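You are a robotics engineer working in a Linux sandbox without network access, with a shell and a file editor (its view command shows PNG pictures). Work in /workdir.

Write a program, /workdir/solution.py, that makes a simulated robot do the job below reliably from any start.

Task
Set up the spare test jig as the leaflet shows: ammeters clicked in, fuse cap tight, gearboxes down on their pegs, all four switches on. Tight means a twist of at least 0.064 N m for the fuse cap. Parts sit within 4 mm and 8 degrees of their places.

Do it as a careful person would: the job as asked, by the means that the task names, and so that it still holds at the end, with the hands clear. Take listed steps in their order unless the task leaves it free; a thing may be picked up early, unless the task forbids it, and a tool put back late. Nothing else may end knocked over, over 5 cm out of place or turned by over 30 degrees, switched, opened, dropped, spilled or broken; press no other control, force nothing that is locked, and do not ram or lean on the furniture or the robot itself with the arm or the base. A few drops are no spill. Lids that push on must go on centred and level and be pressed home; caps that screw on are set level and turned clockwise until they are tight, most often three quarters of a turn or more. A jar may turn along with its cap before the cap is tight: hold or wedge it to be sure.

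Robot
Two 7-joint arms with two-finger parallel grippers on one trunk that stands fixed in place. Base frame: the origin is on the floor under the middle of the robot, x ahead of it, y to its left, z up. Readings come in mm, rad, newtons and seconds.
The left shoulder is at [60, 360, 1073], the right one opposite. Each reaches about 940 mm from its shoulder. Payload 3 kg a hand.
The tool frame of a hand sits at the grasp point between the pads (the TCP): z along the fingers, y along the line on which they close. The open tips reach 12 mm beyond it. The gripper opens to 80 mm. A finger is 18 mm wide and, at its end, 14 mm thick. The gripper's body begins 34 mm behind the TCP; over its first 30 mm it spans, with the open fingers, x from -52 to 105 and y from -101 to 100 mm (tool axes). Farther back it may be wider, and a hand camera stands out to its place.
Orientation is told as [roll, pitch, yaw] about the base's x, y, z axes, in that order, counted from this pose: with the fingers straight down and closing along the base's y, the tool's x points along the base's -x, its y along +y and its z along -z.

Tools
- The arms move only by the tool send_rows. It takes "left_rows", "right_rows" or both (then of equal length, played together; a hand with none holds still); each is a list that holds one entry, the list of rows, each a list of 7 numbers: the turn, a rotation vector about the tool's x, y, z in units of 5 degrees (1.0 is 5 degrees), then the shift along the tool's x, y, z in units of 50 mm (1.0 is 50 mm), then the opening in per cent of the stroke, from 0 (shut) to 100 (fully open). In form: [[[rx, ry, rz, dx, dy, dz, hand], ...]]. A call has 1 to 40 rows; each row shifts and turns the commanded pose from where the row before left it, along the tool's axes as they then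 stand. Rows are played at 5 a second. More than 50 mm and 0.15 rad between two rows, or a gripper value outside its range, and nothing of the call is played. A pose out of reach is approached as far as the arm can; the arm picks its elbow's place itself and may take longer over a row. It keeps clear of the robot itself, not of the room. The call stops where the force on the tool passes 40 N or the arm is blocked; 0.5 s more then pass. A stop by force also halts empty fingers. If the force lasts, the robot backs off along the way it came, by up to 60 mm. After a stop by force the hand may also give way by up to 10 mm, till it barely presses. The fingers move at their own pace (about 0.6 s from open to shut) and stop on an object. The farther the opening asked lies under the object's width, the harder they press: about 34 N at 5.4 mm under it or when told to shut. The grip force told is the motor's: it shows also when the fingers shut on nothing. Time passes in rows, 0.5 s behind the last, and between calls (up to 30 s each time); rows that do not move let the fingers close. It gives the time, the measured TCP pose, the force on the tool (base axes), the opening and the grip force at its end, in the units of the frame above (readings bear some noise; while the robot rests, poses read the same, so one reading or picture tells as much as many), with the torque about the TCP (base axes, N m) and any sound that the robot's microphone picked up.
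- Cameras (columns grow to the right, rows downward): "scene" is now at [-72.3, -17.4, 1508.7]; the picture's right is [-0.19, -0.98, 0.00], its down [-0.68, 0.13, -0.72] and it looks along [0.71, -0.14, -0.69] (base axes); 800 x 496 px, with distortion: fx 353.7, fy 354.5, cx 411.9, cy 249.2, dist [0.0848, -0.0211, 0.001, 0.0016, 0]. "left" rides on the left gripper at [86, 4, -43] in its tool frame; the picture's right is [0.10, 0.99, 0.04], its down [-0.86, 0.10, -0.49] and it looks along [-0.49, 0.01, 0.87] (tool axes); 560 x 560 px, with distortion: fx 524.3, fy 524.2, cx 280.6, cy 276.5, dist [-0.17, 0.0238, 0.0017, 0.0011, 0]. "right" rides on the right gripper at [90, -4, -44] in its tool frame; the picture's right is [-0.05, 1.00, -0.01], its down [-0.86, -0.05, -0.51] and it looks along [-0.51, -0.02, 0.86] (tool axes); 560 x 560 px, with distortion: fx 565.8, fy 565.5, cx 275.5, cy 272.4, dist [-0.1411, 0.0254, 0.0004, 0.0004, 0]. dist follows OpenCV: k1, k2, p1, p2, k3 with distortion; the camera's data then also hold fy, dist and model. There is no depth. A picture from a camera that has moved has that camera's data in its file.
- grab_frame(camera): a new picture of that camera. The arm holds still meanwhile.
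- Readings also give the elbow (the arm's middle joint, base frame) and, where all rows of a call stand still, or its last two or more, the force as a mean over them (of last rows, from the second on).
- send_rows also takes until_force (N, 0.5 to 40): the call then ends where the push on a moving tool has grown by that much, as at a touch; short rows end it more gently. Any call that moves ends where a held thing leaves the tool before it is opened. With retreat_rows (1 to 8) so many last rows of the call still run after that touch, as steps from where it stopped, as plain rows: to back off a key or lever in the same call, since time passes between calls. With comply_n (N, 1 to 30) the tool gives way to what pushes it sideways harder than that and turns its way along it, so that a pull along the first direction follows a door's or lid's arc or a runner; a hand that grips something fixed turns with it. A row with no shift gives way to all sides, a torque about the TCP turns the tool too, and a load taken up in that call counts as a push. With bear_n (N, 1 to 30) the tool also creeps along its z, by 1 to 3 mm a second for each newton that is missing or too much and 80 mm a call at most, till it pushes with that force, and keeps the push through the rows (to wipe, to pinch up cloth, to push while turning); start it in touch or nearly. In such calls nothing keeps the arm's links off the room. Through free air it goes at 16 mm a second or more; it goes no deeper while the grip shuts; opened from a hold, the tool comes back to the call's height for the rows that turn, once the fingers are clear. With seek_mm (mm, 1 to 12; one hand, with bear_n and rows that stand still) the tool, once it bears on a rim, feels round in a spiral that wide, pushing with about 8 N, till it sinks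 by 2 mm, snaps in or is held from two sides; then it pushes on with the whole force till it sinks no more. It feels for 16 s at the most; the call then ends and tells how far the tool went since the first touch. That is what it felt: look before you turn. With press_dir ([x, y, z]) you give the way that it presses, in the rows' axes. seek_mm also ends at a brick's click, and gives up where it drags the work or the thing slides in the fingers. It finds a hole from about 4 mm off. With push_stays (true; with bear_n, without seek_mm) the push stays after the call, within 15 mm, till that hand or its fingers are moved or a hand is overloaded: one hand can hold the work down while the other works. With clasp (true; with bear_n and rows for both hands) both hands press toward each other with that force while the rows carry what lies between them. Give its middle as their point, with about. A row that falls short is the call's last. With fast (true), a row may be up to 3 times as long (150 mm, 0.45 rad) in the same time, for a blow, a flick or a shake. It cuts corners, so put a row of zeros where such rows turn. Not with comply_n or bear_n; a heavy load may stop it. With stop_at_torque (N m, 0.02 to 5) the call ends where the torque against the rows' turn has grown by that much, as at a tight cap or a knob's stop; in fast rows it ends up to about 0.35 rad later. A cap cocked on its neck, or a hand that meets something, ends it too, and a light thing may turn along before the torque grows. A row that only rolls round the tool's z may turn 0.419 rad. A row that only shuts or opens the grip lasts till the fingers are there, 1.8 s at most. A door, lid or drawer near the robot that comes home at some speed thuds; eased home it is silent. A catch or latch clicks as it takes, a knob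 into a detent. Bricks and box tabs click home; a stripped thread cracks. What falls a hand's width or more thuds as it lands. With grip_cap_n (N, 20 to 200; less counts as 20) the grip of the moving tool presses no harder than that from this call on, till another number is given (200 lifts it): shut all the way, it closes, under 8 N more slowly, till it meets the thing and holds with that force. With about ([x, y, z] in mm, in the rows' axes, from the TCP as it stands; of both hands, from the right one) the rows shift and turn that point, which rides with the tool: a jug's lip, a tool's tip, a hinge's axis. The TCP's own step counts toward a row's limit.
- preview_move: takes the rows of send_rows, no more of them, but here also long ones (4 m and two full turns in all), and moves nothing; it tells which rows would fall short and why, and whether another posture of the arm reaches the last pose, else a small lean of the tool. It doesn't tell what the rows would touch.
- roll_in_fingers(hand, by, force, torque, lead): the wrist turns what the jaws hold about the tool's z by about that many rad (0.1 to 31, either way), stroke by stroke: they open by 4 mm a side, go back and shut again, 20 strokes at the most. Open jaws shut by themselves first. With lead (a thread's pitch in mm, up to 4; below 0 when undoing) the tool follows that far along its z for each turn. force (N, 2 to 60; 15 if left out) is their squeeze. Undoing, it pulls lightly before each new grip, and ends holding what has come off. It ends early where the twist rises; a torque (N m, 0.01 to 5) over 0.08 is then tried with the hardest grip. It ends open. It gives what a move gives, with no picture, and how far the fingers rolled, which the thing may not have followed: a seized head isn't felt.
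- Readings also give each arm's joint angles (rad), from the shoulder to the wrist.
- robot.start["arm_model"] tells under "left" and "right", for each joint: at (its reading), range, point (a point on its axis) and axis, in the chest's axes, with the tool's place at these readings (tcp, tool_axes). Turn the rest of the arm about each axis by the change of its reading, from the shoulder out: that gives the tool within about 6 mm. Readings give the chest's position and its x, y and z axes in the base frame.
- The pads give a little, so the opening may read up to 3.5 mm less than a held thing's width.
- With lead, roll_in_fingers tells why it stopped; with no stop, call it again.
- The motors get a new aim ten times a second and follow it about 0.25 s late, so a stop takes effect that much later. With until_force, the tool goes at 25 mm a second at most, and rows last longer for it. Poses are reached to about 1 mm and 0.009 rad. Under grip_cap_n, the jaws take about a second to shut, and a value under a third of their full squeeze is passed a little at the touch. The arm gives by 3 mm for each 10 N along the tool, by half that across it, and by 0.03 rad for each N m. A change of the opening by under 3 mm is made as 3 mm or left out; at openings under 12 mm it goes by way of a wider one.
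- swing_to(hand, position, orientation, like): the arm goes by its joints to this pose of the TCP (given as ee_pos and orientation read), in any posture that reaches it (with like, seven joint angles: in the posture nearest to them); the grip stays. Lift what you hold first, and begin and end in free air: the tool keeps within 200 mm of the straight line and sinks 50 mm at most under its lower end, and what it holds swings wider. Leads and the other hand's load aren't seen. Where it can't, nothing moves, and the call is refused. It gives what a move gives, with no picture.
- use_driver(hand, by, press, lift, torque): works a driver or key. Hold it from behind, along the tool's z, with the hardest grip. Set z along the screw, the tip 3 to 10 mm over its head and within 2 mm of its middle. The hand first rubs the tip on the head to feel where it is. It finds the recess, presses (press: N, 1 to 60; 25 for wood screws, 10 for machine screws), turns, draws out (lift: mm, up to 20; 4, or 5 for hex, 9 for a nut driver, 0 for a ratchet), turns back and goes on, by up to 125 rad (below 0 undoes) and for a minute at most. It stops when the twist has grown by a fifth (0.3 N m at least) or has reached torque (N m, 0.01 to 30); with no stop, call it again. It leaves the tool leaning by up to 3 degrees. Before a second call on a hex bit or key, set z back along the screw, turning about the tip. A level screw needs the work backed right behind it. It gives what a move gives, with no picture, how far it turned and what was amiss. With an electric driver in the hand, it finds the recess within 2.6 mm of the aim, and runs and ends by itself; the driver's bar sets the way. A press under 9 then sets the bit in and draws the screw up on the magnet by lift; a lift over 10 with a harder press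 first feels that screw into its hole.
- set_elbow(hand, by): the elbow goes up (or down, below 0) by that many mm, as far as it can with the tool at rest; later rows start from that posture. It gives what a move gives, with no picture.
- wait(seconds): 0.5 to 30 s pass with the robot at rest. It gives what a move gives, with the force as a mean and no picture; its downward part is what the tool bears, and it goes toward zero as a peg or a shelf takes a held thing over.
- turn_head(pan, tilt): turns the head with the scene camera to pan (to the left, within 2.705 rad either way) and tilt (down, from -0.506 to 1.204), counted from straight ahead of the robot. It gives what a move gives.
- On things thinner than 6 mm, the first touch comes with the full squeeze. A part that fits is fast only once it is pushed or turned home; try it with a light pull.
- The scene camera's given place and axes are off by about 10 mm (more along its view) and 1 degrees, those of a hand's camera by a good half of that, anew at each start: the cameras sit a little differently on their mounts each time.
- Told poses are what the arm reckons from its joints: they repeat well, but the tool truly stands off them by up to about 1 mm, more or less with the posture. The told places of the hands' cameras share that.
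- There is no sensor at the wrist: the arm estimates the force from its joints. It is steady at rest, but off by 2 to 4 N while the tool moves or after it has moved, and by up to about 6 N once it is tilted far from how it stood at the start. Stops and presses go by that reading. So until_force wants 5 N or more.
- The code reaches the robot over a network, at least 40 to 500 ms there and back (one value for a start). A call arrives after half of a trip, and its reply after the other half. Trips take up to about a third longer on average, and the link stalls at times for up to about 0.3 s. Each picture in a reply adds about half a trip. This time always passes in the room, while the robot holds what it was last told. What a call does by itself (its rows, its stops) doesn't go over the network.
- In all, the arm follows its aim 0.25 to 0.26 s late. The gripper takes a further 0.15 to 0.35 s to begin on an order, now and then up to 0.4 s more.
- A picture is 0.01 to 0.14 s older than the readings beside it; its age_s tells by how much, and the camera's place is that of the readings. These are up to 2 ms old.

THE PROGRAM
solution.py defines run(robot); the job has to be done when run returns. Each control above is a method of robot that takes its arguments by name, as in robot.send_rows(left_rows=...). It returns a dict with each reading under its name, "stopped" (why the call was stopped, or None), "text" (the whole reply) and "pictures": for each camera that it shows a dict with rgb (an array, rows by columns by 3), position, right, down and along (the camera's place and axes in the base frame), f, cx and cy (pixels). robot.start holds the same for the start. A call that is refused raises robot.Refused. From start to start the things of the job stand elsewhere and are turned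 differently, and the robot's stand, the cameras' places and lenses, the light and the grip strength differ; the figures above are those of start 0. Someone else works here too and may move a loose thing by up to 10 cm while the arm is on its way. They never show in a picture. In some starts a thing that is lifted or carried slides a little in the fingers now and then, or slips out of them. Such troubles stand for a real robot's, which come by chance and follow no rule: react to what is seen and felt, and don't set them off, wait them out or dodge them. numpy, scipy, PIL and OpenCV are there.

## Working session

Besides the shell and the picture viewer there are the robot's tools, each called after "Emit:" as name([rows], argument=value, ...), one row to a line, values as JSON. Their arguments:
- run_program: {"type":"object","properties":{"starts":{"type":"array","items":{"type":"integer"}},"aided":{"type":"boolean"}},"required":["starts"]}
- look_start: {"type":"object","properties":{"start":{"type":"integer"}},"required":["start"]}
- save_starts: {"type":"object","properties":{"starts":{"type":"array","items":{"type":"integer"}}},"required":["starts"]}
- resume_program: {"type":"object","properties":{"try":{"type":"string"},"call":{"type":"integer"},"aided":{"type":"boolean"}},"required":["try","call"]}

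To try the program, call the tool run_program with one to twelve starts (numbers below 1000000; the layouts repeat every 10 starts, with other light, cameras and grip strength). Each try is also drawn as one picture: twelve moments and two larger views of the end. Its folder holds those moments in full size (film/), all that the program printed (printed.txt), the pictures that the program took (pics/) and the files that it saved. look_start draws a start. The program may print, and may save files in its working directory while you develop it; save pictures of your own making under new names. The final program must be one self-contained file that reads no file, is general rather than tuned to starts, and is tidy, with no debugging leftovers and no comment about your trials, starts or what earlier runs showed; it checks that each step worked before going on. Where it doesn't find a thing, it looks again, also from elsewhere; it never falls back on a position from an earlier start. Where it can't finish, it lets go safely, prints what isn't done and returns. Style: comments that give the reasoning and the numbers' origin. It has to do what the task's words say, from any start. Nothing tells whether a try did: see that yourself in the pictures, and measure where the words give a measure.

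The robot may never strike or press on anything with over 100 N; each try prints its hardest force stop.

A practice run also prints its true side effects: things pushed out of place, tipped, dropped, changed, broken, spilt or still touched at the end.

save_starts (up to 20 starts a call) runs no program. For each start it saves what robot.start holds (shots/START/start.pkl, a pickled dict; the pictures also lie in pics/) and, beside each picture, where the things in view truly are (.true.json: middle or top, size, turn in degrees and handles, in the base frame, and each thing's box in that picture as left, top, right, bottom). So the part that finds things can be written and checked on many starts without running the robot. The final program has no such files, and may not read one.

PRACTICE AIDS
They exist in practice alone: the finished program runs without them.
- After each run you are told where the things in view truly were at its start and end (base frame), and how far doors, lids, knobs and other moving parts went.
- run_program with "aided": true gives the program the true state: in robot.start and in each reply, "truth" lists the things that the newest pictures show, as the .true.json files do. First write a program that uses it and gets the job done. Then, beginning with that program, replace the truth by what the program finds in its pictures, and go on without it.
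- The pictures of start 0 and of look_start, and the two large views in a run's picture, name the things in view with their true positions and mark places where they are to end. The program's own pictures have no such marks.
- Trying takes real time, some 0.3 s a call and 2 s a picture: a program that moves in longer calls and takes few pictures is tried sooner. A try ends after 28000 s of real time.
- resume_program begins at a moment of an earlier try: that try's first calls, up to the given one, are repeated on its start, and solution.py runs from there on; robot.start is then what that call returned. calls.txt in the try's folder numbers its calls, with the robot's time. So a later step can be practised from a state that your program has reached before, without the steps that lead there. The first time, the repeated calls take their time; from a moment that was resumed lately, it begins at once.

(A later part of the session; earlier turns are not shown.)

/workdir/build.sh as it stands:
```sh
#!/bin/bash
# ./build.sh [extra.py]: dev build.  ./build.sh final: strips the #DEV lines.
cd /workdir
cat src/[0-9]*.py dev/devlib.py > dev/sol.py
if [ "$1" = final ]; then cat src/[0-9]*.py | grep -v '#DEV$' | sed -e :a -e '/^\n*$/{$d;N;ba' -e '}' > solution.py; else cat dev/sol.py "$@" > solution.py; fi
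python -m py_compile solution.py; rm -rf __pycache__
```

```bash
cd /workdir && grep -nE "^(class |def )|^    def " solution.py
```

```text
25:class Setback(Exception):
39:def unit(v):
44:def angle_between(a, b):
48:def pose(R=np.eye(3), p=(0, 0, 0)):
55:def shift(p):
59:def rotation(vector):
64:def rotation_vector(R):
68:def turn(axis, degrees, about=(0, 0, 0)):
74:def frame(z, x, p=(0, 0, 0)):
81:def inverse(T):
86:def apply(T, points):
94:def nudged(T, step):
99:def apart(A, B):
105:def grid(*axes):
110:def first_of_each(items, groups):
115:def evolve(rng, stems, changes, low, high, cost_of, brood=4000):
131:class Boxes:
134:    def __init__(self, poses=np.zeros((0, 4, 4)), halves=np.zeros((0, 3))):
138:    def spanning(spans, scale=1.0):
143:    def at(self, T):
146:    def grown(self, margin):
149:    def lowest(self, T):
154:    def distances(self, point):
157:    def contain(self, points):
163:    def near(self, point, distance):
167:    def without(self, point):
172:    def __add__(self, other):
177:    def screen(self, eye, points):
193:    def gap(self, other, enough=40.0):
212:    def _separation(R, t, a, b):
257:def finger_boxes(opening, finger=FINGER):
262:def axis_rotation(axis, angle):
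272:class Kinematics:
275:    def __init__(self, model, chest):
281:    def forward(self, q):
291:    def link_boxes(self, q):
297:    def bearing(self, point):
302:    def slack(self, T):
307:    def solve(self, T, near=None, pull=0.15):
368:def ramp(x, low, high):
373:def sample(image, uv, outside=0.0):
381:def told_pose(picture):
385:class Camera:
388:    def __init__(self):
393:class View:
396:    def __init__(self, picture, camera, hiders=Boxes()):
412:    def balance(self, bench_rgb):
419:    def pose(self):
423:    def eye(self):
426:    def project(self, points):
431:    def sees(self, points, hiders=Boxes()):
438:def block(x0, x1, y0, y1, z0, z1, bevel=0.0):
445:def round_bar(axis, centre, *rings, sides=14):
452:def slab(x0, x1, *outline):
457:class Shape:
460:    def __init__(self, solids, scale, spacing, backdrop="bench"):
488:    def cast(self, eye, points):
496:    def outline(self, eye):
514:    def skin(self, area):
527:class Edges:
530:    def __init__(self, shape, T, view, reach, hiders=Boxes()):
561:    def misses(self, uv):
566:def agreement(matches, tolerance):
573:def trust(T, mm, degrees):
578:def fit_pose(shape, T, views, reaches, hiders=Boxes(), prior=None):
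621:def jig_solids():
636:def jig_spans():
648:def lever_solids():
653:def ammeter_solids():
661:def cap_solids():
668:def gearbox_solids():
686:def holder_spans():
699:class Jig:
700:    def __init__(self, T, scale):
707:    def at(self, x, y, z):
711:    def point(self, x, y, z):
715:    def covers(self, points):
719:    def floor_under(self, point):
722:    def fall_risk(self, points):
731:def spot_jig(view):
757:def slide_onto(jig, view, reach):
774:def calibrate(jig, views, rough=False):
783:    def solve(misses, softness):
810:def bench_colour(jig, views):
828:def darkness(look):
832:def yellowness(look):
836:class Plan:
842:    def __init__(self, jig, views, height, hiders):
848:    def hide(self, boxes):
851:    def map(self, picture_of, unseen=0.0):
859:    def best_place(self, evidence, pattern, yaws):
871:def fit_on_bench(solids, scale, T, views, reaches, hiders):
877:def find_leaflet(plan, hiders):
892:def find_holder(plan, hiders):
899:    def groove_brightness(T):
908:def find_tray(plan):
915:class Sketches:
923:    def __init__(self, shape, centre, size):
945:    def rate(self, poses, views):
961:def best_views(views, place, size, hiders, count=4):
975:def settle(kind, T, views, hiders, prior=None):
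981:def narrow_in(kind, poses, views, hiders, doubt, finalists=4):
994:    def best_of(fits):
1002:def search_pose(kind, place, views, floor, known, thorough=False):
1016:    def doubt(poses):
1027:def find_parts(kind, wanted, jig, views, known, lookalike, floor):
1060:def comb(kind, board, views, floor, known):
1075:class Grasps:
1082:    def __init__(self, poses, widths, costs, openings=None, entries=None):
1087:    def __len__(self):
1090:    def __getitem__(self, index):
1093:    def spun(self, spins):
1099:class Kind:
1116:    def __init__(self, scale):
1131:    def camouflaged(self):
1138:    def all_grasps(self):
1150:    def makeshifts(self, T, tightness):
1173:    def changed(self, neat, changes):
1189:    def cover(self, poses, entries, widths):
1199:    def ways_down(self, grasps):
1216:    def awkwardness(self, grasps):
1220:    def lowest(self, T):
1223:    def difference(self, A, B):
1228:class Ammeter(Kind):
1240:    def seats(jig):
1244:    def evidence(view):
1251:class Cap(Kind):
1263:    def __init__(self, scale):
1268:    def seats(jig):
1272:    def evidence(view):
1276:class Gearbox(Kind):
1293:    def seats(jig):
1297:    def evidence(view):
1301:class Part:
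1302:    def __init__(self, kind, T):
1309:    def grudge(self, tools):
1315:    def middle(self):
1327:def squeeze(gap, least, easy):
1332:class Hand:
1333:    def __init__(self, cell, name):
1347:    def other(self):
1350:    def reading(self, what):
1354:    def tool(self):
1359:    def joints(self):
1363:    def width(self):
1367:    def force(self):
1371:    def downward(self):
1375:    def grasp(self):
1379:    def told_mount(self):
1384:    def mount(self):
1389:    def body(self):
1393:    def boxes(self):
1398:    def room_taken(self):
1401:    def effort(self, paths, openings, obstacles):
1434:    def play(self, rows, **options):
1437:    def glide(self, *path, start=None, step=40.0, step_angle=0.12, **options):
1458:    def hold_still(self, rows=1, **options):
1461:    def grip(self, opening, **options):
1465:    def settle_at(self, T, tolerance=0.35):
1476:    def reach_in(self, T):
1487:    def take(self, part, grasp, tolerance=9.0):
1497:    def check_load(self):
1506:    def lift_clear(self):
1537:    def let_go(self):
1544:    def room_at(self, q, obstacles):
1548:    def load_places(self, q):
1551:    def stations(self, start, goal):
1570:    def route(self, start, goal, obstacles):
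1606:    def swing(self, q, splits=3):
1624:    def travel(self, T, near=None):
1655:    def resting(self):
1658:    def park(self):
1664:    def snap(self):
1672:    def look_at(self, target, distance, bearing, dip, unlike=(), part=None):
1726:class Cell:
1727:    def __init__(self, robot):
1740:    def call(self, control, **arguments):
1749:    def clicked(self):
1753:    def holds(self, part):
1757:    def carrier(self):
1760:    def fixtures(self):
1770:    def things(self, without=None):
1775:    def hiders(self, without=None):
1779:    def obstacles(self, without=None):
1785:    def lookalike(self, kind):
1788:    def as_seen(self, part):
1793:    def loose(self, kind):
1796:    def open_seats(self, kind):
1800:    def seat_boxes(self, kind):
1804:    def onlooker(self, place):
1813:    def head_view(self):
1817:    def find_jig(self):
1828:    def tour(self, hand, stops, swerve=0):
1834:    def survey(self, swerve):
1857:    def take_stock(self, views):
1873:    def search(self):
1881:    def missing(self, kind):
1884:    def find_missing(self, views, kinds):
1896:    def look_for(self, part, distance):
1901:    def look_round(self, part, distance, sides, dip):
1910:    def review(self, views, credit=0.06):
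1930:    def inspect(self, part):
1947:def come_and_go(tools):
1952:def can_pass(giving, taking):
1965:class Prospects:
1968:    def __init__(self, cell, kind):
1982:    def seating(self, hand, grasps):
1990:    def passing(self, hand, grasps):
1995:    def onward(self, hand, grasps):
1999:    def anew(self, poses):
2012:def last_look(hand, part):
2022:def see_load(hand, views, loyalty=0.0):
2034:    def doubt(poses):  # the part has to touch the pads and to lie between them
2039:    def refined(T):
2063:def side_view(hand, part, unlike=()):
2070:def measure_load(hand, loyalty=0.0):
2082:def tightness(hands, obstacles, tools, openings):
2097:class Pick:
2100:    def __init__(self, cell, part, prospects=None, also=Boxes(), makeshift=False):
2121:    def carry_out(self):
2134:def unease(cell, kind, poses):
2142:class Shove:
2150:    def __init__(self, cell, part, also=Boxes()):
2169:    def slide_gains(self, on_bench):
2181:    def strokes(self, stems, changes):
2202:    def try_with(self, hand):
2225:    def carry_out(self):
2243:def best_way(cell, part, prospects=None, also=Boxes()):
2253:def fetch(cell, parts):
2268:def meeting_pose(giver, take):
2274:    def rated(stems, changes):
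2301:def hand_over(giver, take, meeting):
2320:def put_down(hand, prospects=None):
2359:def lower_into(hand, seat):
2364:    def over(height):
2367:    def posture():
2393:def click_in(hand):
2400:def check_seat(cell, part, views):
2404:    def shown_by(views):
2412:def seat_load(hand, number, spin):
2433:def advance(hand, prospects):
2452:def walled_in(cell, kind, cleared):
2469:def install(cell, kind):
2498:def easiest(cell, paths, opening, obstacles, extra_costs=0):
2508:def tighten(cell, cap):
2542:def fit_cap(cell):
2556:def push_lever(cell, pivot):
2579:def lever_leans_back(cell, pivot):
2591:def switch_on(cell):
2607:def look_over(cell):
2615:def check_over(cell):
2629:def stand_back(cell):
2639:def run(robot):
```

```bash
cd /workdir && cat src/70_moving.py
```

```text
# ---------------------------------------------------------------------------
# Getting a part from where it lies into a hand that can seat it.
# ---------------------------------------------------------------------------

# On the scale of Hand.effort, where 2 or 3 is easy.
HANDOVER_COST, SHOVE_COST, PUT_DOWN_COST = 4.0, 14.0, 22.0
CHANCE_SHARE = 0.42  # before the busy jig, this much of any outline may fall on some edge


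def come_and_go(tools):
    """For each working pose: itself, the pose drawn back along the fingers, and the pose lifted."""
    return np.stack([tools, tools @ shift(-STAND_OFF * EZ), shift(STAND_OFF * EZ) @ tools], -3)


def can_pass(giving, taking):
    """For each pair of grasps: whether both hands have room on the part, also with open fingers."""
    fits = angle_between(giving.poses[:, None, :3, 2], taking.poses[:, :3, 2]) > 75
    i, j = np.nonzero(fits)
    between = inverse(giving.poses[i]) @ taking.poses[j]
    room = finger_boxes(taking.openings[j]).at(between).gap(finger_boxes(giving.openings[i]), 4) > 3
    body = HAND_BODY + CAMERA_CASE.at(USUAL_MOUNT).grown(8)
    room[room] = (finger_boxes(taking.openings[j[room]]) + body).at(between[room]).gap(
        finger_boxes(giving.openings[i[room]]) + body, 5) > 4
    fits[i, j] = room
    return fits


class Prospects:
    """What it still costs to seat a part of one kind, for each hand and grasp, by way of handovers."""

    def __init__(self, cell, kind):
        self.cell, self.kind = cell, kind
        grasps = kind.grasps
        direct = {hand: self.seating(hand, grasps).min((0, 1)) + grasps.costs for hand in cell.hands}
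        # Grasps worth passing to: the best that seat the part, and a spread of others in between.
        best = {hand: np.argsort(direct[hand])[:60] for hand in cell.hands}
        self.takes = {hand: grasps[best[hand]] for hand in cell.hands}
        self.values = {hand: direct[hand][best[hand]] for hand in cell.hands}
        spread = np.argsort(grasps.costs + kind.rng.uniform(0, 3, len(grasps)))[:150 if kind.passable else None]
        via = {hand: self.passing(hand, grasps[spread]).min(1) + grasps.costs[spread] for hand in cell.hands}
        self.takes = {hand: grasps[np.r_[best[hand], spread]] for hand in cell.hands}
        self.values = {hand: np.r_[self.values[hand], np.minimum(via[hand], direct[hand][spread])]
                       for hand in cell.hands}

    def seating(self, hand, grasps):
        """The effort of seating with these grasps, by open seat, spin and grasp."""
        kind, obstacles = self.kind, self.cell.obstacles()
        spun, seats = grasps.spun(kind.spins), kind.seats(self.cell.jig)
        costs = [hand.effort(come_and_go(seats[seat] @ spun.poses), spun.openings, obstacles)[0]
                 for seat in self.cell.open_seats(kind)]
        return np.reshape(costs, (-1, len(kind.spins), len(grasps))) + kind.awkwardness(grasps)

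    def passing(self, hand, grasps):
        """The cost from each of these grasps on, if the other hand takes over with each of its own."""
        fits = can_pass(grasps, self.takes[hand.other]) if self.kind.passable else np.zeros((len(grasps), 1), bool)
        return np.where(fits, HANDOVER_COST + self.values[hand.other], np.inf)

    def onward(self, hand, grasps):
        laying = PUT_DOWN_COST + np.minimum(self.kind.ways_down(grasps)[2].min(0), 30)
        return np.min([self.seating(hand, grasps).min((0, 1)), self.passing(hand, grasps).min(1), laying], 0)

    def anew(self, poses):
        """The cost of picking the part up again from each of these poses and seating it."""
        costs, obstacles = np.full(len(poses), PUT_DOWN_COST + 8), self.cell.obstacles()
        for hand in self.cell.hands:
            takes, values = self.takes[hand].spun(self.kind.spins), np.tile(self.values[hand], len(self.kind.spins))
            i, j = np.nonzero((poses[:, 2, :3] @ takes.poses[:, :3, 2].T < -0.5) & np.isfinite(values)
                              & (abs(poses[:, 2, :3] @ takes.poses[:, :3, 1].T) < 0.1)
                              & (poses[:, 2] @ takes.poses[:, :, 3].T > self.cell.jig.bench + 13))
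            efforts = hand.effort(come_and_go(poses[i] @ takes.poses[j]), takes.openings[j], obstacles)[0]
            np.minimum.at(costs, i, efforts + values[j])
        return costs


def last_look(hand, part):
    """Make sure from close by that the part is still there: it may be moved while the arm is on its way."""
    kind, view = hand.cell.as_seen(part), hand.snap()
    T, matches = fit_pose(kind.shape, part.T, [view], (3, 2, 1), hand.cell.hiders(part), trust(part.T, 0.35, 0.4))
    share, worth = agreement(matches, 0.9)
    note("  last look", share, worth, kind.difference(T, part.T))  #DEV
    show("last", [view], [(kind.shape, T)])  #DEV
    if worth > 10 and (share < 0.4 or kind.difference(T, part.T) > 3.5):
        raise Setback(f"the {kind.name} isn't where it was")
    part.T = T


def see_load(hand, views, loyalty=0.0):
    """Measure how the part sits in the fingers; it may have turned as they shut, or slid since.

    The views are the other hand's. The hand's own camera sees too little of the part to search
    with, but it fixes the depth that they leave open. Another hold than the expected one has to fit
    better by `loyalty`. Gives whether the pictures bear the measure out.
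    """
    hand.check_load()
    part, kind, tool, own = hand.load, hand.load.kind, hand.tool, hand.snap()
    expected, hiders, fingers = tool @ hand.load_pose, hand.cell.hiders(), finger_boxes(hand.width).at(tool)
    pinch = Boxes.spanning([(-8, 8, -1, 1, -9, 11)]).at(tool)

    def doubt(poses):  # the part has to touch the pads and to lie between them
        boxes = kind.boxes.at(poses)
        return (np.minimum(kind.difference(poses, expected), 25) / 400
                + np.maximum(abs(boxes.gap(fingers)) - 3, 0) / 50 + np.maximum(boxes.gap(pinch), 0) / 12)

    def refined(T):
        for reaches in ((5, 4, 3), (3, 2, 1.2)):
            T, matches = fit_pose(kind.shape, T, views + [own], reaches, hiders, trust(T, 1, 2))
        return T, agreement(matches, 1.0)[0] - doubt(T[None])[0]

    T, share = refined(expected)
    note("  load", len(views), share, kind.difference(T, expected))  #DEV
    # Where that is in doubt, first slides from the expected hold are tried, then all holds of this width.
    misfit = abs(kind.grasps.widths - hand.width)
    for enough, holds, count, wobble in ((0.65 + (kind.difference(T, expected) > 3), hand.load_pose[None], 4000, 0.15),
                                         (0.6, inverse(kind.grasps.poses[misfit < misfit.min() + 3]), 30000, 0.02)):
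        if share < enough:
            spread = [7, 1, 7, wobble, 0.4, wobble]  # it can slide and turn along the pads, but hardly across them
            slides = kind.rng.normal(size=(count, 6)) * spread * kind.rng.uniform(0.2, 1.5, (count, 1))
            searched = narrow_in(kind, nudged(tool, slides) @ kind.rng.choice(holds, count), views, hiders, doubt, 12)
            other_T, other_share = refined(searched[0])
            if other_share > max(share, CHANCE_SHARE) + loyalty:
                T, share = other_T, other_share
            note("    searched", share, searched[1], kind.difference(T, expected))  #DEV
    show("load", views + [own], [(kind.shape, T)])  #DEV
    clear = share > CHANCE_SHARE + min(kind.difference(T, expected), 5) / 60
    if clear:
        hand.load_pose = inverse(tool) @ T
    part.T = tool @ hand.load_pose
    return clear


def side_view(hand, part, unlike=()):
    """A list with this hand's picture of a part that the other hand works on; empty if it gets none."""
    view = hand.look_at(part.middle, 160 + 1.6 * part.kind.size,
                        hand.arm.bearing(part.middle) - 20 * hand.arm.side, 25, unlike, part)
    return [view] if view else []


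def measure_load(hand, loyalty=0.0):
    """The other hand looks at the load from two sides, and from more as long as it isn't clear how it sits."""
    part = hand.load
    part.T = hand.tool @ hand.load_pose
    views = side_view(hand.other, part)
    for _ in range(3):
        views += side_view(hand.other, part, views)
        if views and see_load(hand, views, loyalty):
            return
    raise Setback(f"it isn't clear how the {part.kind.name} sits in the fingers")


def tightness(hands, obstacles, tools, openings):
    """Like Hand.effort, for the better hand, but it goes on growing where a pose can't be taken."""
    near = obstacles.near(tools[:, :3, 3].mean(0), 260)
    cost = squeeze(np.max([hand.arm.slack(tools) for hand in hands], 0), 4, 10)
    for T in (tools, tools @ shift(-STAND_OFF * EZ)):
        cost += squeeze(finger_boxes(openings).at(T).gap(near, 5), 1.3, 5)
        cost += squeeze(USUAL_BODY.at(T).gap(near, 15), 4, 15)
    arm_cost, hopeful = np.full(len(tools), 40.0), cost < 30
    for hand in hands:
        q, strain = hand.arm.solve(tools[hopeful])
        strain += squeeze(hand.arm.link_boxes(q).gap(obstacles), 12, 40)
        arm_cost[hopeful] = np.minimum(arm_cost[hopeful], strain)
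    return cost + arm_cost


class Pick:
    """The best way to pick a part up: hand, grasp, posture and cost; the cost is inf if there is none."""

    def __init__(self, cell, part, prospects=None, also=Boxes(), makeshift=False):
        self.part, self.cost, self.effort = part, np.inf, np.inf
        kind, obstacles = part.kind, cell.obstacles(part) + also
        if kind.boxes.at(shift(np.outer((12, 25), EZ)) @ part.T).gap(cell.things(part)).min() < -7:
            return  # something lies on it
        grasps = (kind.makeshifts(part.T, partial(tightness, cell.hands, obstacles)) if makeshift
                  else kind.grasps.spun(kind.spins))
        for hand in cell.hands:
            costs, postures = hand.effort(come_and_go(part.T @ grasps.entries), grasps.openings, obstacles)
            costs += grasps.costs + part.grudge(part.T @ grasps.entries)
            order = np.argsort(costs)
            if not makeshift:  # of grasps that differ only by a spin, the easiest will do
                order = first_of_each(order, order % len(kind.grasps))
            best = order[np.isfinite(costs[order])][:240]
            if len(best):
                totals = costs[best] + (0.7 * prospects.onward(hand, grasps[best]) if prospects else 0)
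                if totals.min() < self.cost:
                    k = best[totals.argmin()]
                    self.cost, self.effort, self.hand = totals.min(), costs[k], hand
                    self.grasp, self.posture = grasps[k], postures[k]

    def carry_out(self):
        hand, part, grasp = self.hand, self.part, self.grasp
        note("PICK", part.kind.name, jig_xy(hand.cell, part), hand.name, self.cost, self.effort, grasp.entries[:3, 1:].T, grasp.widths, grasp.openings)  #DEV
        part.failed_tools.append(part.T @ grasp.entries)
        hand.grip(grasp.openings)
        hand.travel(part.T @ grasp.entries @ shift(-STAND_OFF * EZ), self.posture)
        last_look(hand, part)
        hand.reach_in(part.T @ grasp.entries)
        hand.take(part, grasp)
        hand.lift_clear()
        hand.check_load()
        part.failed_tools.pop()


def unease(cell, kind, poses):
    """How badly a part would lie at these poses: far off, or near the bench's edges."""
    middles = apply(poses, kind.centre)
    x, y, _ = np.moveaxis(apply(inverse(cell.jig.T), middles), -1, 0)
    far = np.min([norm((middles - hand.arm.shoulder)[..., :2], axis=-1) for hand in cell.hands], 0)
    return np.maximum(far - 680, 0) / 25 + np.maximum(60 - y, 0) / 15 + np.maximum(abs(x) - 480, 0) / 10


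class Shove:
    """The best way to slide a part into the open, pushed from behind or drawn by its top.

    It is done with the shut tips, or with one finger of the open hand, which reaches farther sideways.
    """

    WAYS, LENGTHS = apply(turn(EZ, np.arange(0, 360, 3)), EX), np.arange(0, 161, 10.0)

    def __init__(self, cell, part, also=Boxes()):
        self.cell, self.part, self.effort = cell, part, np.inf
        self.obstacles = cell.obstacles(part) + also
        kind = part.kind
        T = max(part.T @ kind.spins, key=lambda T: T[2, 1])
        on_bench = kind.lowest(T) < cell.jig.bench + 3
        self.gains = self.slide_gains(on_bench)
        self.spots, normals = apply(T, kind.skin[0]), kind.skin[1] @ T[:3, :3].T
        from_middle = (self.spots - part.middle) * [1, 1, 0] / kind.size
        self.off_line = abs(np.cross(EZ, self.WAYS) @ from_middle.T)
        # Pressed onto the holder or the tray, a part would take them along.
        self.on_top = (normals[:, 2] > 0.93) & (norm(from_middle, axis=1) < 0.6) & on_bench
        self.facing = np.where(self.on_top[:, None], EZ, normals)
        behind = (self.WAYS @ normals.T < -0.8) & (self.off_line < 0.4) & kind.passable
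        self.touches = np.argwhere((self.on_top | behind) & (self.gains.max(1) > 1)[:, None])
        for hand in cell.hands:
            if len(self.touches) and norm(part.middle - hand.arm.shoulder) < 1030:
                self.try_with(hand)

    def slide_gains(self, on_bench):
        """How much better the part lies after a slide, by way and length; 0 where it would run into something."""
        cell, part, kind = self.cell, self.part, self.part.kind
        around = cell.hiders(part) + (cell.tray.grown([-5, -5, 30]) if on_bench else Boxes())
        poses = shift(self.WAYS[:, None] * self.LENGTHS[:, None]) @ part.T
        gaps = kind.boxes.at(poses).gap(around, 60)
        costs = unease(cell, kind, poses) - 1.5 * np.sqrt(np.maximum(gaps, 0)) + self.LENGTHS / 200
        free = np.minimum.accumulate(gaps, 1) > np.minimum(gaps[:, :1], 2) - 3
        if kind.roll:  # it would roll away sideways
            free[abs(self.WAYS @ part.T[:3, 2]) < 0.9] = False
        return np.where(free, costs[:, :1] - costs, 0)

    def strokes(self, stems, changes):
        """For touches and fingers (stems) with leans, yaw and length (changes): path, opening and cost.

        A path comes to 3 mm short of the spot with the tip's leading face, edge or corner, and then slides it.
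        """
        (way, spot), finger = self.touches[stems // 3].T, stems % 3 - 1
        length, facing = np.round(changes[:, 3]).astype(int), self.facing[spot]
        tools = pose(rotation(changes[:, :3] * [1, 1, 0])) @ turn(EZ, changes[:, 2]) @ pose(TOOL_DOWN)
        # A tip is 18 mm wide and 14 thick, and reaches 11.5 beyond the TCP; finger 0 stands for both, shut.
        toward, halves = -(facing[:, None] @ tools[:, :3, :3])[:, 0], [9, 14, 11.5] - np.outer(7 * abs(finger), EY)
        leading = np.clip(toward / 0.3, -1, 1) * halves
        back = (abs(toward) * halves - toward * leading).sum(1, keepdims=True)
        tips = np.outer(finger * (STROKE / 2 + 7), EY)
        tools = shift(self.spots[spot] + back * facing) @ tools @ shift(-leading - tips)
        track = np.linspace(0, self.WAYS[way] * self.LENGTHS[length, None], 6, axis=1)
        costs = (2 * (self.gains.max() - self.gains[way, length]) + 20 * (self.gains[way, length] < 0.3)
                 + 3 * ~self.on_top[spot] + 4 * self.off_line[way, spot]
                 + 3 * norm(changes[:, :2], axis=1) + abs(finger))
        paths = np.concatenate([come_and_go(shift(3 * facing) @ tools), shift(track) @ tools[:, None]], 1)
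        return paths, STROKE * abs(finger), costs

    def try_with(self, hand):
        rng, own = self.part.kind.rng, self.part.kind.boxes.at(self.part.T)

        def clearance(paths, openings):
            return np.min([(finger_boxes(openings) + hand.body).at(paths[:, 0] @ shift(-back * EZ)).gap(own, 3)
                           for back in (0, 15, 35)], 0)

        def cost_of(stems, changes):
            paths, openings, costs = self.strokes(stems, changes)
            return (costs + squeeze(clearance(paths, openings), 1.2, 2.5)
                    + np.max([tightness([hand], self.obstacles, paths[:, k], openings) for k in (3, 5, 6, 8)], 0))

        low, high = np.array([(-0.9, 0.9), (-0.9, 0.9), (-200, 200), (1, len(self.LENGTHS) - 1)]).T
        stems, changes = evolve(rng, rng.integers(3 * len(self.touches), size=9000), rng.uniform(low, high, (9000, 4)),
                                low, high, cost_of)
        paths, openings, costs = self.strokes(stems, changes)
        efforts, postures = hand.effort(paths, openings, self.obstacles)
        efforts += np.where(clearance(paths, openings) > 1, SHOVE_COST + costs + self.part.grudge(paths[:, 0]), np.inf)
        k = efforts.argmin()
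        if efforts[k] < self.effort:
            self.effort, self.hand, self.posture, self.opening = efforts[k], hand, postures[k], openings[k]
            self.path, self.by_top = inverse(self.part.T) @ paths[k], self.on_top[self.touches[stems[k] // 3, 1]]

    def carry_out(self):
        hand, part = self.hand, self.part
        note("SHOVE", part.kind.name, jig_xy(hand.cell, part), hand.name, self.effort, (part.T @ (self.path[-1] - self.path[3]))[:3, 3], self.by_top, self.opening, (part.T @ self.path[0])[:3, 2])  #DEV
        part.failed_tools.append(part.T @ self.path[0])
        hand.grip(self.opening)
        hand.travel(part.T @ self.path[1], self.posture)
        last_look(hand, part)
        path = part.T @ self.path
        hand.reach_in(path[0])
        if self.by_top:  # the rubber tips hold better on the part than the part does on the bench
            hand.glide(shift(-12 * EZ) @ hand.tool, step=2, until_force=6)
            track = shift((hand.tool - path[3])[:3, 3]) @ path[3:]
            hand.glide(hand.tool, *track, step=6.5, bear_n=6, press_dir=hand.downward)
        else:
            hand.glide(*path[3:], step=4, until_force=14)
        part.T = shift((hand.tool - path[3])[:3, 3] * [1, 1, 0]) @ part.T
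        hand.lift_clear()


def best_way(cell, part, prospects=None, also=Boxes()):
    """A neat pick if there is an easy one; else the least awkward of that, a makeshift pick and a shove."""
    way = Pick(cell, part, prospects, also)
    if way.effort > 9:
        way = min(way, Pick(cell, part, prospects, also, makeshift=True), key=lambda pick: pick.cost)
    if way.effort > SHOVE_COST + 4:
        way = min(way, Shove(cell, part, also), key=lambda way: way.effort)
    return way


def fetch(cell, parts):
    """Pick up the easiest of these parts, or slide it to where it can be picked up."""
    efforts = [Pick(cell, part).effort + 3 * part.tries for part in parts]
    if min(efforts) > 9 and len(parts) > 1:
        efforts = [min(best_way(cell, part).effort, 60) + 3 * part.tries for part in parts]
    part = parts[np.argmin(efforts)]
    part.tries += 1
    cell.inspect(part)
    if part in cell.parts:
        way = best_way(cell, part, Prospects(cell, part.kind))
        if not np.isfinite(way.effort):
            raise Setback(f"no way to get at the {part.kind.name}")
        way.carry_out()


def meeting_pose(giver, take):
    """A pose for the part, low over the bench, at which both arms are at ease: (pose, postures) or None."""
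    cell, taker, kind, count = giver.cell, giver.other, giver.load.kind, 6000
    attitudes = pose(Rotation.random(count, random_state=kind.rng).as_matrix()) @ shift(-kind.centre)
    obstacles, here = cell.obstacles().grown(15), apply(giver.tool @ giver.load_pose, kind.centre)

    def rated(stems, changes):
        poses = nudged(cell.jig.T, changes) @ attitudes[stems]
        gives, takes, places = poses @ inverse(giver.load_pose), poses @ take.poses, apply(poses, kind.centre)
        costs = 1.5 * cell.jig.fall_risk(places) + norm(places - here, axis=1) / 250
        costs[np.minimum(giver.arm.slack(gives), taker.arm.slack(takes)) < 25] = np.inf
        costs[kind.boxes.at(poses).gap(obstacles) < 15] = np.inf
        approaches = takes[:, None] @ shift(np.outer((0, -LOOK_OFF), EZ))
        q_give, q_take = np.zeros((2, len(poses), 7))
        for hand, paths, opening, q in ((giver, come_and_go(gives), giver.width, q_give),
                                        (taker, approaches, take.openings, q_take)):
            ok = np.isfinite(costs)
            efforts, q[ok] = hand.effort(paths[ok], opening, obstacles)
            costs[ok] += efforts
        ok = np.isfinite(costs)
        arms = giver.arm.link_boxes(q_give[ok]), taker.arm.link_boxes(q_take[ok])
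        room = np.minimum(arms[0].gap(taker.body.at(takes[ok]) + arms[1]), arms[1].gap(giver.body.at(gives[ok])))
        costs[ok] += np.where(room > 35, 0.1 * ((q_give[ok] - giver.joints) ** 2).sum(1), np.inf)
        return costs, poses, q_give, q_take

    # Along the whole jig and its sides, midway between its front and back, and turned by up to 0.7 rad.
    low, high = np.array([(-450, 450), (60, 190), (90, 330)] + [(-0.7, 0.7)] * 3).T
    costs, *meetings = rated(*evolve(kind.rng, np.arange(count), kind.rng.uniform(low, high, (count, 6)), low, high,
                                     lambda *guesses: rated(*guesses)[0], 500))
    k = costs.argmin()
    note("  meeting", apply(inverse(cell.jig.T) @ meetings[0][k], kind.centre), costs[k])  #DEV
    return [item[k] for item in meetings] if np.isfinite(costs[k]) else None


def hand_over(giver, take, meeting):
    taker, part = giver.other, giver.load
    T, q_give, q_take = meeting
    note("HANDOVER to", taker.name, take.poses[:3, 1:].T, take.widths)  #DEV
    giver.travel(T @ inverse(giver.load_pose), q_give)
    taker.grip(take.openings)
    taker.travel(T @ take.poses @ shift(-LOOK_OFF * EZ), q_take)
    if not see_load(giver, [taker.snap()]):
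        measure_load(giver)
        raise Setback(f"the {part.kind.name} needed a closer look")
    tool = part.T @ take.poses
    giving = (finger_boxes(giver.width + 8) + giver.body).at(giver.tool)
    if apart(part.T, T)[1] > 15 or taker.boxes().at(tool).gap(giving) < 0.5:
        raise Setback(f"the {part.kind.name} has slid too far for this handover")
    taker.reach_in(tool)
    taker.take(part, take, tolerance=3.5)
    giver.let_go()
    taker.check_load()


def put_down(hand, prospects=None):
    """Lay the load on a free spot of the bench, so that it is easy to take anew."""
    cell, part, kind, count = hand.cell, hand.load, hand.load.kind, 5000
    rng, obstacles = kind.rng, cell.obstacles()
    stands, tools, way_costs = kind.ways_down(hand.grasp)
    ways = rng.choice(np.argsort(way_costs[:, 0])[:8], count)
    places = apply(cell.jig.T, rng.uniform([-540, 20, 0], [540, 330, 0], (count, 3)))
    spots = shift(places) @ turn(EZ, rng.uniform(0, 360, count))
    poses, lying = spots @ tools[ways, 0] @ hand.load_pose, spots @ stands[ways]
    rolled = shift(np.multiply.outer([0, -kind.roll, kind.roll], np.cross(lying[:, :3, 2], EZ))) @ poses
    gaps = kind.boxes.at(rolled).gap(cell.hiders() + cell.tray + cell.seat_boxes(cell.ammeter).grown(60), 50)
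    costs, postures = hand.effort(come_and_go(spots @ tools[ways, 0]), hand.width + 10, obstacles)
    costs += (unease(cell, kind, rolled).max(0) + (50 - gaps.mean(0)) ** 2 / 200 + np.where(gaps[0] > 5, 0, np.inf)
              + 2 * way_costs[ways, 0])
    best = np.argsort(costs)[:60]
    if prospects:
        costs[best] += prospects.anew(lying[best])
    k = best[costs[best].argmin()]
    if not np.isfinite(costs[k]):
        raise Setback(f"no place to put the {kind.name} down")
    note("PUT DOWN", apply(inverse(cell.jig.T), poses[k, :3, 3]), poses[k, 2, :3], costs[k], gaps[:, k])  #DEV
    hand.travel(shift(STAND_OFF * EZ) @ poses[k] @ inverse(hand.load_pose), postures[k])
    with suppress(Setback):  # even a part that can't be made out has to go down somehow
        measure_load(hand)
    hand.check_load()
    tool = poses[k] @ inverse(hand.load_pose)
    if (finger_boxes(hand.width) + hand.body).at(shift(3 * EZ) @ tool).gap(obstacles) < 0:
        raise Setback(f"the {kind.name} has slid in the fingers")
    hand.glide(shift(30 * EZ) @ tool, shift(-8 * EZ) @ tool, step=4, step_angle=0.06, until_force=6)
    part.T, part.handlings, part.failed_tools = hand.tool @ hand.load_pose, 0, []
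    hand.let_go()
```

```bash
cd /workdir && cat src/80_seating.py src/90_main.py; cat dev/full.py; sed -n 1,80p dev/devlib.py
```

```text
# ---------------------------------------------------------------------------
# Seating the parts.
# ---------------------------------------------------------------------------

SEAT_TOLERANCE = 3.5  # the task allows 4 mm; the pictures measure to about half a millimetre


def lower_into(hand, seat):
    """Line the load up over its seat by both hands' cameras and lower it. Gives whether it is seen to be in."""
    part, kind, obstacles = hand.load, hand.load.kind, hand.cell.obstacles()
    hover = kind.hover * kind.scale

    def over(height):
        return shift(height * EZ) @ seat @ inverse(hand.load_pose)

    def posture():
        cost, postures = hand.effort(come_and_go(over(0))[None], hand.width + 10, obstacles)
        if not np.isfinite(cost[0]):
            raise Setback(f"the {kind.name} has slid too far in the fingers")
        return postures[0]

    hand.travel(over(hover + 25), posture())
    measure_load(hand)
    posture()
    if hand.glide(over(hover + 15), over(hover), step=5, step_angle=0.05, until_force=8):
        return False
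    hand.settle_at(over(hover))
    for _ in range(3):  # the seats leave about 1 mm of play; a part that stops on the rim feels for its hole
        hand.glide(shift(-(hand.tool - over(-6))[2, 3] * EZ) @ hand.tool, step=3, until_force=7)
        note("  lowered", (inverse(seat) @ hand.tool @ hand.load_pose)[:3, 3], hand.force)  #DEV
        if (hand.tool - over(0))[2, 3] < 3 or apart(hand.tool, over(0))[0] > hover:
            break
        hand.hold_still(2, bear_n=8, seek_mm=3, press_dir=hand.downward)
    # The tool's own depth would also be right if the part had slid up between the fingers.
    # But a part in its seat shows less of itself, and fits many a wrong pose nearly as well.
    if not see_load(hand, [hand.other.snap()], 0.22) or kind.difference(part.T, seat) > SEAT_TOLERANCE:
        with suppress(Setback):
            measure_load(hand, 0.22)
    hand.check_load()
    note("  in", (inverse(seat) @ part.T)[:3, 3], kind.difference(part.T, seat))  #DEV
    return hand.load is part and kind.difference(part.T, seat) < SEAT_TOLERANCE


def click_in(hand):
    """Press the ammeter home, harder each time, till it is heard to snap. Push fits take up to about 25 N."""
    for force in (18, 26, 32):
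        if not hand.cell.clicked:
            hand.glide(shift(-25 * EZ) @ hand.tool, step=1.5, until_force=force)
            note("  pressed", force, hand.tool[2, 3], hand.force)  #DEV


def check_seat(cell, part, views):
    """A part that neither these views nor closer ones show in its seat counts as loose again."""
    kind = part.kind

    def shown_by(views):
        T, sure = settle(kind, part.T, views, cell.hiders(part)) if views else (part.T, 0)
        note("  SEATED", kind.name, part.seat, len(views), sure, (inverse(part.T) @ T)[:3, 3], kind.difference(T, part.T))  #DEV
        show("seat", views, [(kind.shape, T)])  #DEV
        return sure > kind.sure_enough - 0.1 and kind.difference(T, part.T) < SEAT_TOLERANCE

    if not shown_by(views) and not shown_by(cell.look_round(part, 200 + 1.8 * kind.size, (-35, 0, 35), 50)):
        part.seat = None


def seat_load(hand, number, spin):
    cell, part, kind = hand.cell, hand.load, hand.load.kind
    seat = kind.seats(cell.jig)[number] @ kind.spins[spin]
    note("SEAT", kind.name, number, hand.name, (seat @ inverse(hand.load_pose))[:3, 2])  #DEV
    cell.heard = ""
    seated = lower_into(hand, seat)
    if kind is cell.ammeter:
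        if seated:
            click_in(hand)
        seated = cell.clicked
    if not seated:
        height = (seat @ inverse(hand.load_pose) - hand.tool)[2, 3] + kind.hover * kind.scale + 25
        hand.glide(shift(height * EZ) @ hand.tool, step=6)
        measure_load(hand)
        raise Setback(f"the {kind.name} didn't go into its seat")
    hand.let_go()
    part.T, part.handlings = seat, 0
    if kind is not cell.ammeter or cell.clicked:
        part.seat = number
        check_seat(cell, part, [hand.snap(), hand.other.snap()])


def advance(hand, prospects):
    """Take the load one step on: into a seat, to the other hand, or down on the bench for a new grip."""
    part = hand.load
    part.handlings += 1
    seating = prospects.seating(hand, hand.grasp)[..., 0] + hand.load_cost
    passing = prospects.passing(hand, hand.grasp)[0]
    note("options", seating.min(1), passing.min())  #DEV
    if part.handlings <= 7:
        for k in np.argsort(passing + part.kind.rng.uniform(0, 0.5, len(passing)))[:8]:
            take = prospects.takes[hand.other][k]
            meeting = passing[k] < min(seating.min(), PUT_DOWN_COST) and meeting_pose(hand, take)
            if meeting:
                return hand_over(hand, take, meeting)
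        if seating.min() < PUT_DOWN_COST + 3 * part.tries:
            hand.load_cost += 4  # a hold that fails here is soon given up
            seat, spin = np.unravel_index(seating.argmin(), seating.shape)
            return seat_load(hand, hand.cell.open_seats(part.kind)[seat], spin)
    return put_down(hand, prospects)


def walled_in(cell, kind, cleared):
    """The loose parts that could hardly be got at any more once all of this kind are seated.

    `cleared` keeps the places at which parts have been found to be in no such danger.
    """
    walls, urgent = cell.seat_boxes(kind), []
    for part in [part for other in cell.kinds for part in cell.loose(other) if not cell.holds(part)]:
        if walls.distances(part.middle).min() < 150 and norm(part.middle - cleared.get(part, 0)) > 5:
            later = best_way(cell, part, also=walls).effort
            now = best_way(cell, part).effort if later > 12 else later
            if later >= now + 5 and part.tries < (9 if np.isfinite(now) else 2):
                urgent.append(part)
            elif np.isfinite(now):
                cleared[part] = part.middle
    return urgent


def install(cell, kind):
    """Seat all parts of one kind. Each round does one step and starts from what is seen and held then."""
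    # A part takes two to four steps, so these limits leave ample room for setbacks.
    setbacks, last_survey, cleared = 0, cell.surveys + 7, {}
    for _ in range(30 + 15 * len(cell.open_seats(kind))):
        if not cell.open_seats(kind) or cell.surveys > last_survey:
            break
        checkpoint(cell)  #DEV
        try:
            hand, urgent = cell.carrier, walled_in(cell, kind, cleared)
            if hand and hand.load.kind is kind and not urgent:
                advance(hand, Prospects(cell, kind))
            elif hand:
                put_down(hand, Prospects(cell, hand.load.kind))
            elif cell.loose(kind) and setbacks < 4 and not cell.lost_track:
                fetch(cell, urgent or cell.loose(kind))
            else:
                cell.search()
            setbacks = 0
        except TROUBLES as setback:
            print(f"Trying again: {setback}.")
            note("SETBACK", setback)  #DEV
            setbacks += 1
    if cell.open_seats(kind):
        raise Setback(f"no way was found to seat every {kind.name}")


# ---------------------------------------------------------------------------
# The job.
# ---------------------------------------------------------------------------

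def look_over(cell):
    """Survey the bench; where that fails, twice more from other sides."""
    for swerve in (0, 20):
        with suppress(*TROUBLES):
            return cell.survey(swerve)
    return cell.survey(-20)


def check_over(cell):
    """Before the power goes on, every part is looked at once more, and set right if it has been disturbed."""
    views = []
    for hand in cell.hands:
        hand.other.park()
        views += cell.tour(hand, JIG_STOPS)
    for part in cell.parts:
        check_seat(cell, part, best_views(views, part.middle, 0.7 * part.kind.size, cell.hiders(part)))
    install(cell, cell.ammeter)
    if cell.open_seats(cell.cap):
        fit_cap(cell)
    install(cell, cell.gearbox)


def stand_back(cell):
    """Put down whatever is still held, and take both hands away from the bench."""
    for _ in range(4):
        for hand in cell.hands:
            with suppress(*TROUBLES):
                if hand.load:
                    put_down(hand)
                hand.park()


def run(robot):
    cell = Cell(robot)
    steps = [("finding the jig and its parts", lambda: look_over(cell)),
             ("clicking the ammeters in", lambda: install(cell, cell.ammeter)),
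             ("screwing the fuse cap tight", lambda: fit_cap(cell)),
             ("setting the gearboxes on their pegs", lambda: install(cell, cell.gearbox)),
             ("checking the parts over", lambda: check_over(cell)),
             ("switching on", lambda: switch_on(cell))]
    try:
        while steps:
            steps[0][1]()
            steps.pop(0)
    except TROUBLES as setback:
        print(f"Giving up: {setback}. Not done: {', '.join(name for name, _ in steps)}.")
    finally:
        stand_back(cell)



_run = run
def run(robot):
    import builtins
    builtins_print = builtins.print
    globals()['print'] = lambda *a: note('PRINT', *a)
    try: _run(Spy(robot))
    except Exception:
        note('CRASH', traceback.format_exc()); builtins_print(traceback.format_exc()[-600:])
    lines = open('log.txt').read().split('\n')
    builtins_print('calls', DEV['calls'], 'sim', round(DEV['t']), 'real', round(time.time() - DEV['t0']), 'setbacks', sum('SETBACK' in l for l in lines), 'searches', sum(' SEARCH' in l for l in lines), [l for l in lines if 'Giving up' in l])

# ---- dev only ----
import pickle, time, os, traceback
np.set_printoptions(precision=2, suppress=True, linewidth=200)
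DEV = dict(calls=0, t=0.0, shown=0, t0=time.time())
def note(*a):
    def f(x):
        if isinstance(x, (float, np.floating)): return '%.3f' % x if abs(x) < 2 else '%.1f' % x
        return ' '.join(str(np.array(x) if isinstance(x, list) else x).split())
    line = '%d %.0fs ' % (DEV['calls'], DEV['t']) + (a[0] if isinstance(a[0], str) else f(a[0])) + ' ' + ' '.join(f(x) for x in a[1:])
    if DEV.get('live'): open('log.txt', 'a').write(line + '\n')
    else: print(line)
def show(tag, views, items):
    if not DEV.get('live') or not views: return
    ims = []
    for v in views[:4]:
        im = v.rgb.copy()
        for shape, T in items:
            idx, _, _ = shape.outline(apply(inverse(T), v.eye)); P = apply(T, shape.points[idx])
            for p in v.project(P[v.sees(P)]): cv2.circle(im, tuple(np.round(p * 16).astype(int)), 16, (255, 0, 255), -1, cv2.LINE_AA, 4)
        im = cv2.resize(im[::-1, ::-1] if im.shape[0] == im.shape[1] else im, (592, 592)); cv2.putText(im, '%d %s' % (DEV['calls'], tag), (5, 585), 0, 0.7, (255, 0, 0), 2); ims.append(im)
    cv2.imwrite('v%04d_%s.jpg' % (DEV['calls'], tag), np.hstack(ims)[:, :, ::-1])
class Spy:
    def __init__(self, robot):
        self.r, self.start, self.Refused = robot, robot.start, robot.Refused; DEV['live'] = True
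    def __getattr__(self, name):
        fn = getattr(self.r, name)
        def call(**k):
            try: out = fn(**k)
            except self.r.Refused as e:
                note('REFUSED', name, str(e)[:300]); raise
            DEV['calls'] += 1; DEV['t'] = out.get('time_s', DEV['t']); DEV['last'] = out
            extra = [l for l in out.get('text', '').split('\n') if l and not l.startswith(('left_', 'right_', 'time_s', 'chest', 'head pan', 'stops so far', 'left joints', 'right joints'))]
            if name != 'grab_frame' and (out.get('stopped') or extra): note('    >', name, [x for x in k if 'rows' not in x], (out.get('stopped') or '')[:110], ' | '.join(l for l in extra if not l.startswith('stopped'))[:300])
            return out
        return call
def checkpoint(cell, tag=''):
    r, rd = cell.robot, cell.readings; cell.robot = None; cell.readings = {k: v for k, v in rd.items() if k != 'pictures'}
    def enc(o): return o
    st = dict(readings=cell.readings, start={k: v for k, v in r.start.items()} if not DEV.get('saved') else None, jig=(cell.jig.T, cell.jig.scale),
              flat=[None if b is None else (b.poses, b.halves) for b in (cell.leaflet, cell.holder, cell.tray)],
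              parts=[(cell.kinds.index(p.kind), p.T, p.seat) for p in cell.parts],
              hands=[(h.camera.correction, h.camera.bench_rgb, h.told_mounts, h.opening, cell.parts.index(h.load) if h.load else None, h.load_pose) for h in cell.hands])
    if not DEV.get('saved'): pickle.dump(st.pop('start'), open('start.pkl', 'wb'))
    DEV['saved'] = True
    pickle.dump(st, open('cp%d.pkl' % DEV['calls'], 'wb')); cell.robot, cell.readings = r, rd; note('CHECKPOINT', tag)
def restore(robot, folder, call, live=True):
    st = pickle.load(open(f'/workdir/runs/{folder}/cp{call}.pkl', 'rb')); now = robot.start if live else st['readings']
    robot.start = pickle.load(open(f'/workdir/runs/{folder}/start.pkl', 'rb')); cell = Cell(robot); DEV['calls'] = call
    cell.readings = now if 'left_ee_pos' in now else st['readings']; cell.jig = Jig(*st['jig']); cell.surveys = 1
    cell.leaflet, cell.holder, cell.tray = [None if b is None else Boxes(*b) for b in st['flat']]
    cell.kinds = cell.gearbox, cell.ammeter, cell.cap = [k(cell.jig.scale) for k in (Gearbox, Ammeter, Cap)]
    for k, T, seat in st['parts']: cell.parts.append(Part(cell.kinds[k], T)); cell.parts[-1].seat = seat
    for h, (co, rgb, tm, op, ld, lp) in zip(cell.hands, st['hands']):
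        h.camera.correction, h.camera.bench_rgb, h.told_mounts, h.opening, h.load, h.load_pose = co, rgb, tm, op, None if ld is None else cell.parts[ld], lp
    return cell
def jig_xy(cell, part): return apply(inverse(cell.jig.T), part.middle).round()
def quick(robot):
    L = pickle.load(open('/workdir/dev/q/keys.pkl', 'rb'))[round(float(robot.start['pictures']['left']['f']), 1)]
    cell = restore(Spy(robot), f'../dev/q/q{L}', 0)
    for hand in cell.hands: hand.park()
    return cell
```

```bash
cd /workdir && ./build.sh dev/full.py && echo built
```

```text
built
```

Emit:
run_program(starts=[165])

```text
start 165: the program ran to its end; ended at 1694 s after 914 calls; force stops 0; side effects: none; picture: runs/040_start165/film.png
truly, at the start (base frame, mm): yellow gearbox middle [694.0, 229.0, 784.0], turned 8.0 degrees; yellow gearbox middle [640.0, 66.0, 784.0], turned 29.0 degrees; yellow gearbox middle [888.0, -63.0, 784.0], turned 115.0 degrees; yellow gearbox middle [844.0, 248.0, 784.0], turned 56.0 degrees; plug-in ammeter middle [832.0, -568.0, 764.0], turned -120.0 degrees; plug-in ammeter middle [762.0, -717.0, 764.0], turned 148.0 degrees; plug-in ammeter middle [814.0, -664.0, 764.0], turned 172.0 degrees; plug-in ammeter middle [655.0, -681.0, 768.0], turned 90.0 degrees; fuse cap middle [501.0, -585.0, 757.0], turned 7.0 degrees; spare jig first switch middle [620.0, -52.0, 807.0], turned to -0.0 degrees (shut 0.0, open 32.0); spare jig second switch middle [600.0, -142.0, 807.0], turned to -0.0 degrees (shut 0.0, open 32.0); spare jig fourth switch middle [559.0, -324.0, 807.0], turned to -0.0 degrees (shut 0.0, open 32.0); meter holder middle [685.0, -606.0, 762.0], turned -97.0 degrees
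truly, at the end (base frame, mm): yellow gearbox middle [714.0, -87.0, 850.0], turned -104.0 degrees; yellow gearbox middle [652.0, -359.0, 850.0], turned -103.0 degrees; yellow gearbox middle [672.0, -268.0, 850.0], turned -103.0 degrees; yellow gearbox middle [693.0, -177.0, 850.0], turned -104.0 degrees; plug-in ammeter middle [765.0, -287.0, 827.0], turned -103.0 degrees; plug-in ammeter middle [786.0, -196.0, 827.0], turned -104.0 degrees; plug-in ammeter middle [806.0, -105.0, 827.0], turned -103.0 degrees; plug-in ammeter middle [744.0, -378.0, 827.0], turned -103.0 degrees; fuse cap middle [552.0, -412.0, 811.0], turned -154.0 degrees; left leg middle [373.0, 820.0, 792.0], turned -19.0 degrees; spare jig fourth switch middle [565.0, -325.0, 807.0], turned to 32.0 degrees (shut 0.0, open 32.0)
truly, parts that move: spare jig first switch turns from 0 (shut) to 32 (open) degrees: -0 at the start, -0 to 32 on the way, 32 at the end; spare jig second switch turns from 0 (shut) to 32 (open) degrees: -0 at the start, -0 to 32 on the way, 32 at the end; spare jig fourth switch turns from 0 (shut) to 32 (open) degrees: -0 at the start, -0 to 32 on the way, 32 at the end; spare jig third switch turns from 0 (shut) to 32 (open) degrees: -0 at the start, -0 to 32 on the way, 32 at the end
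calls 912 sim 1694 real 1296 setbacks 4 searches 0 []
```

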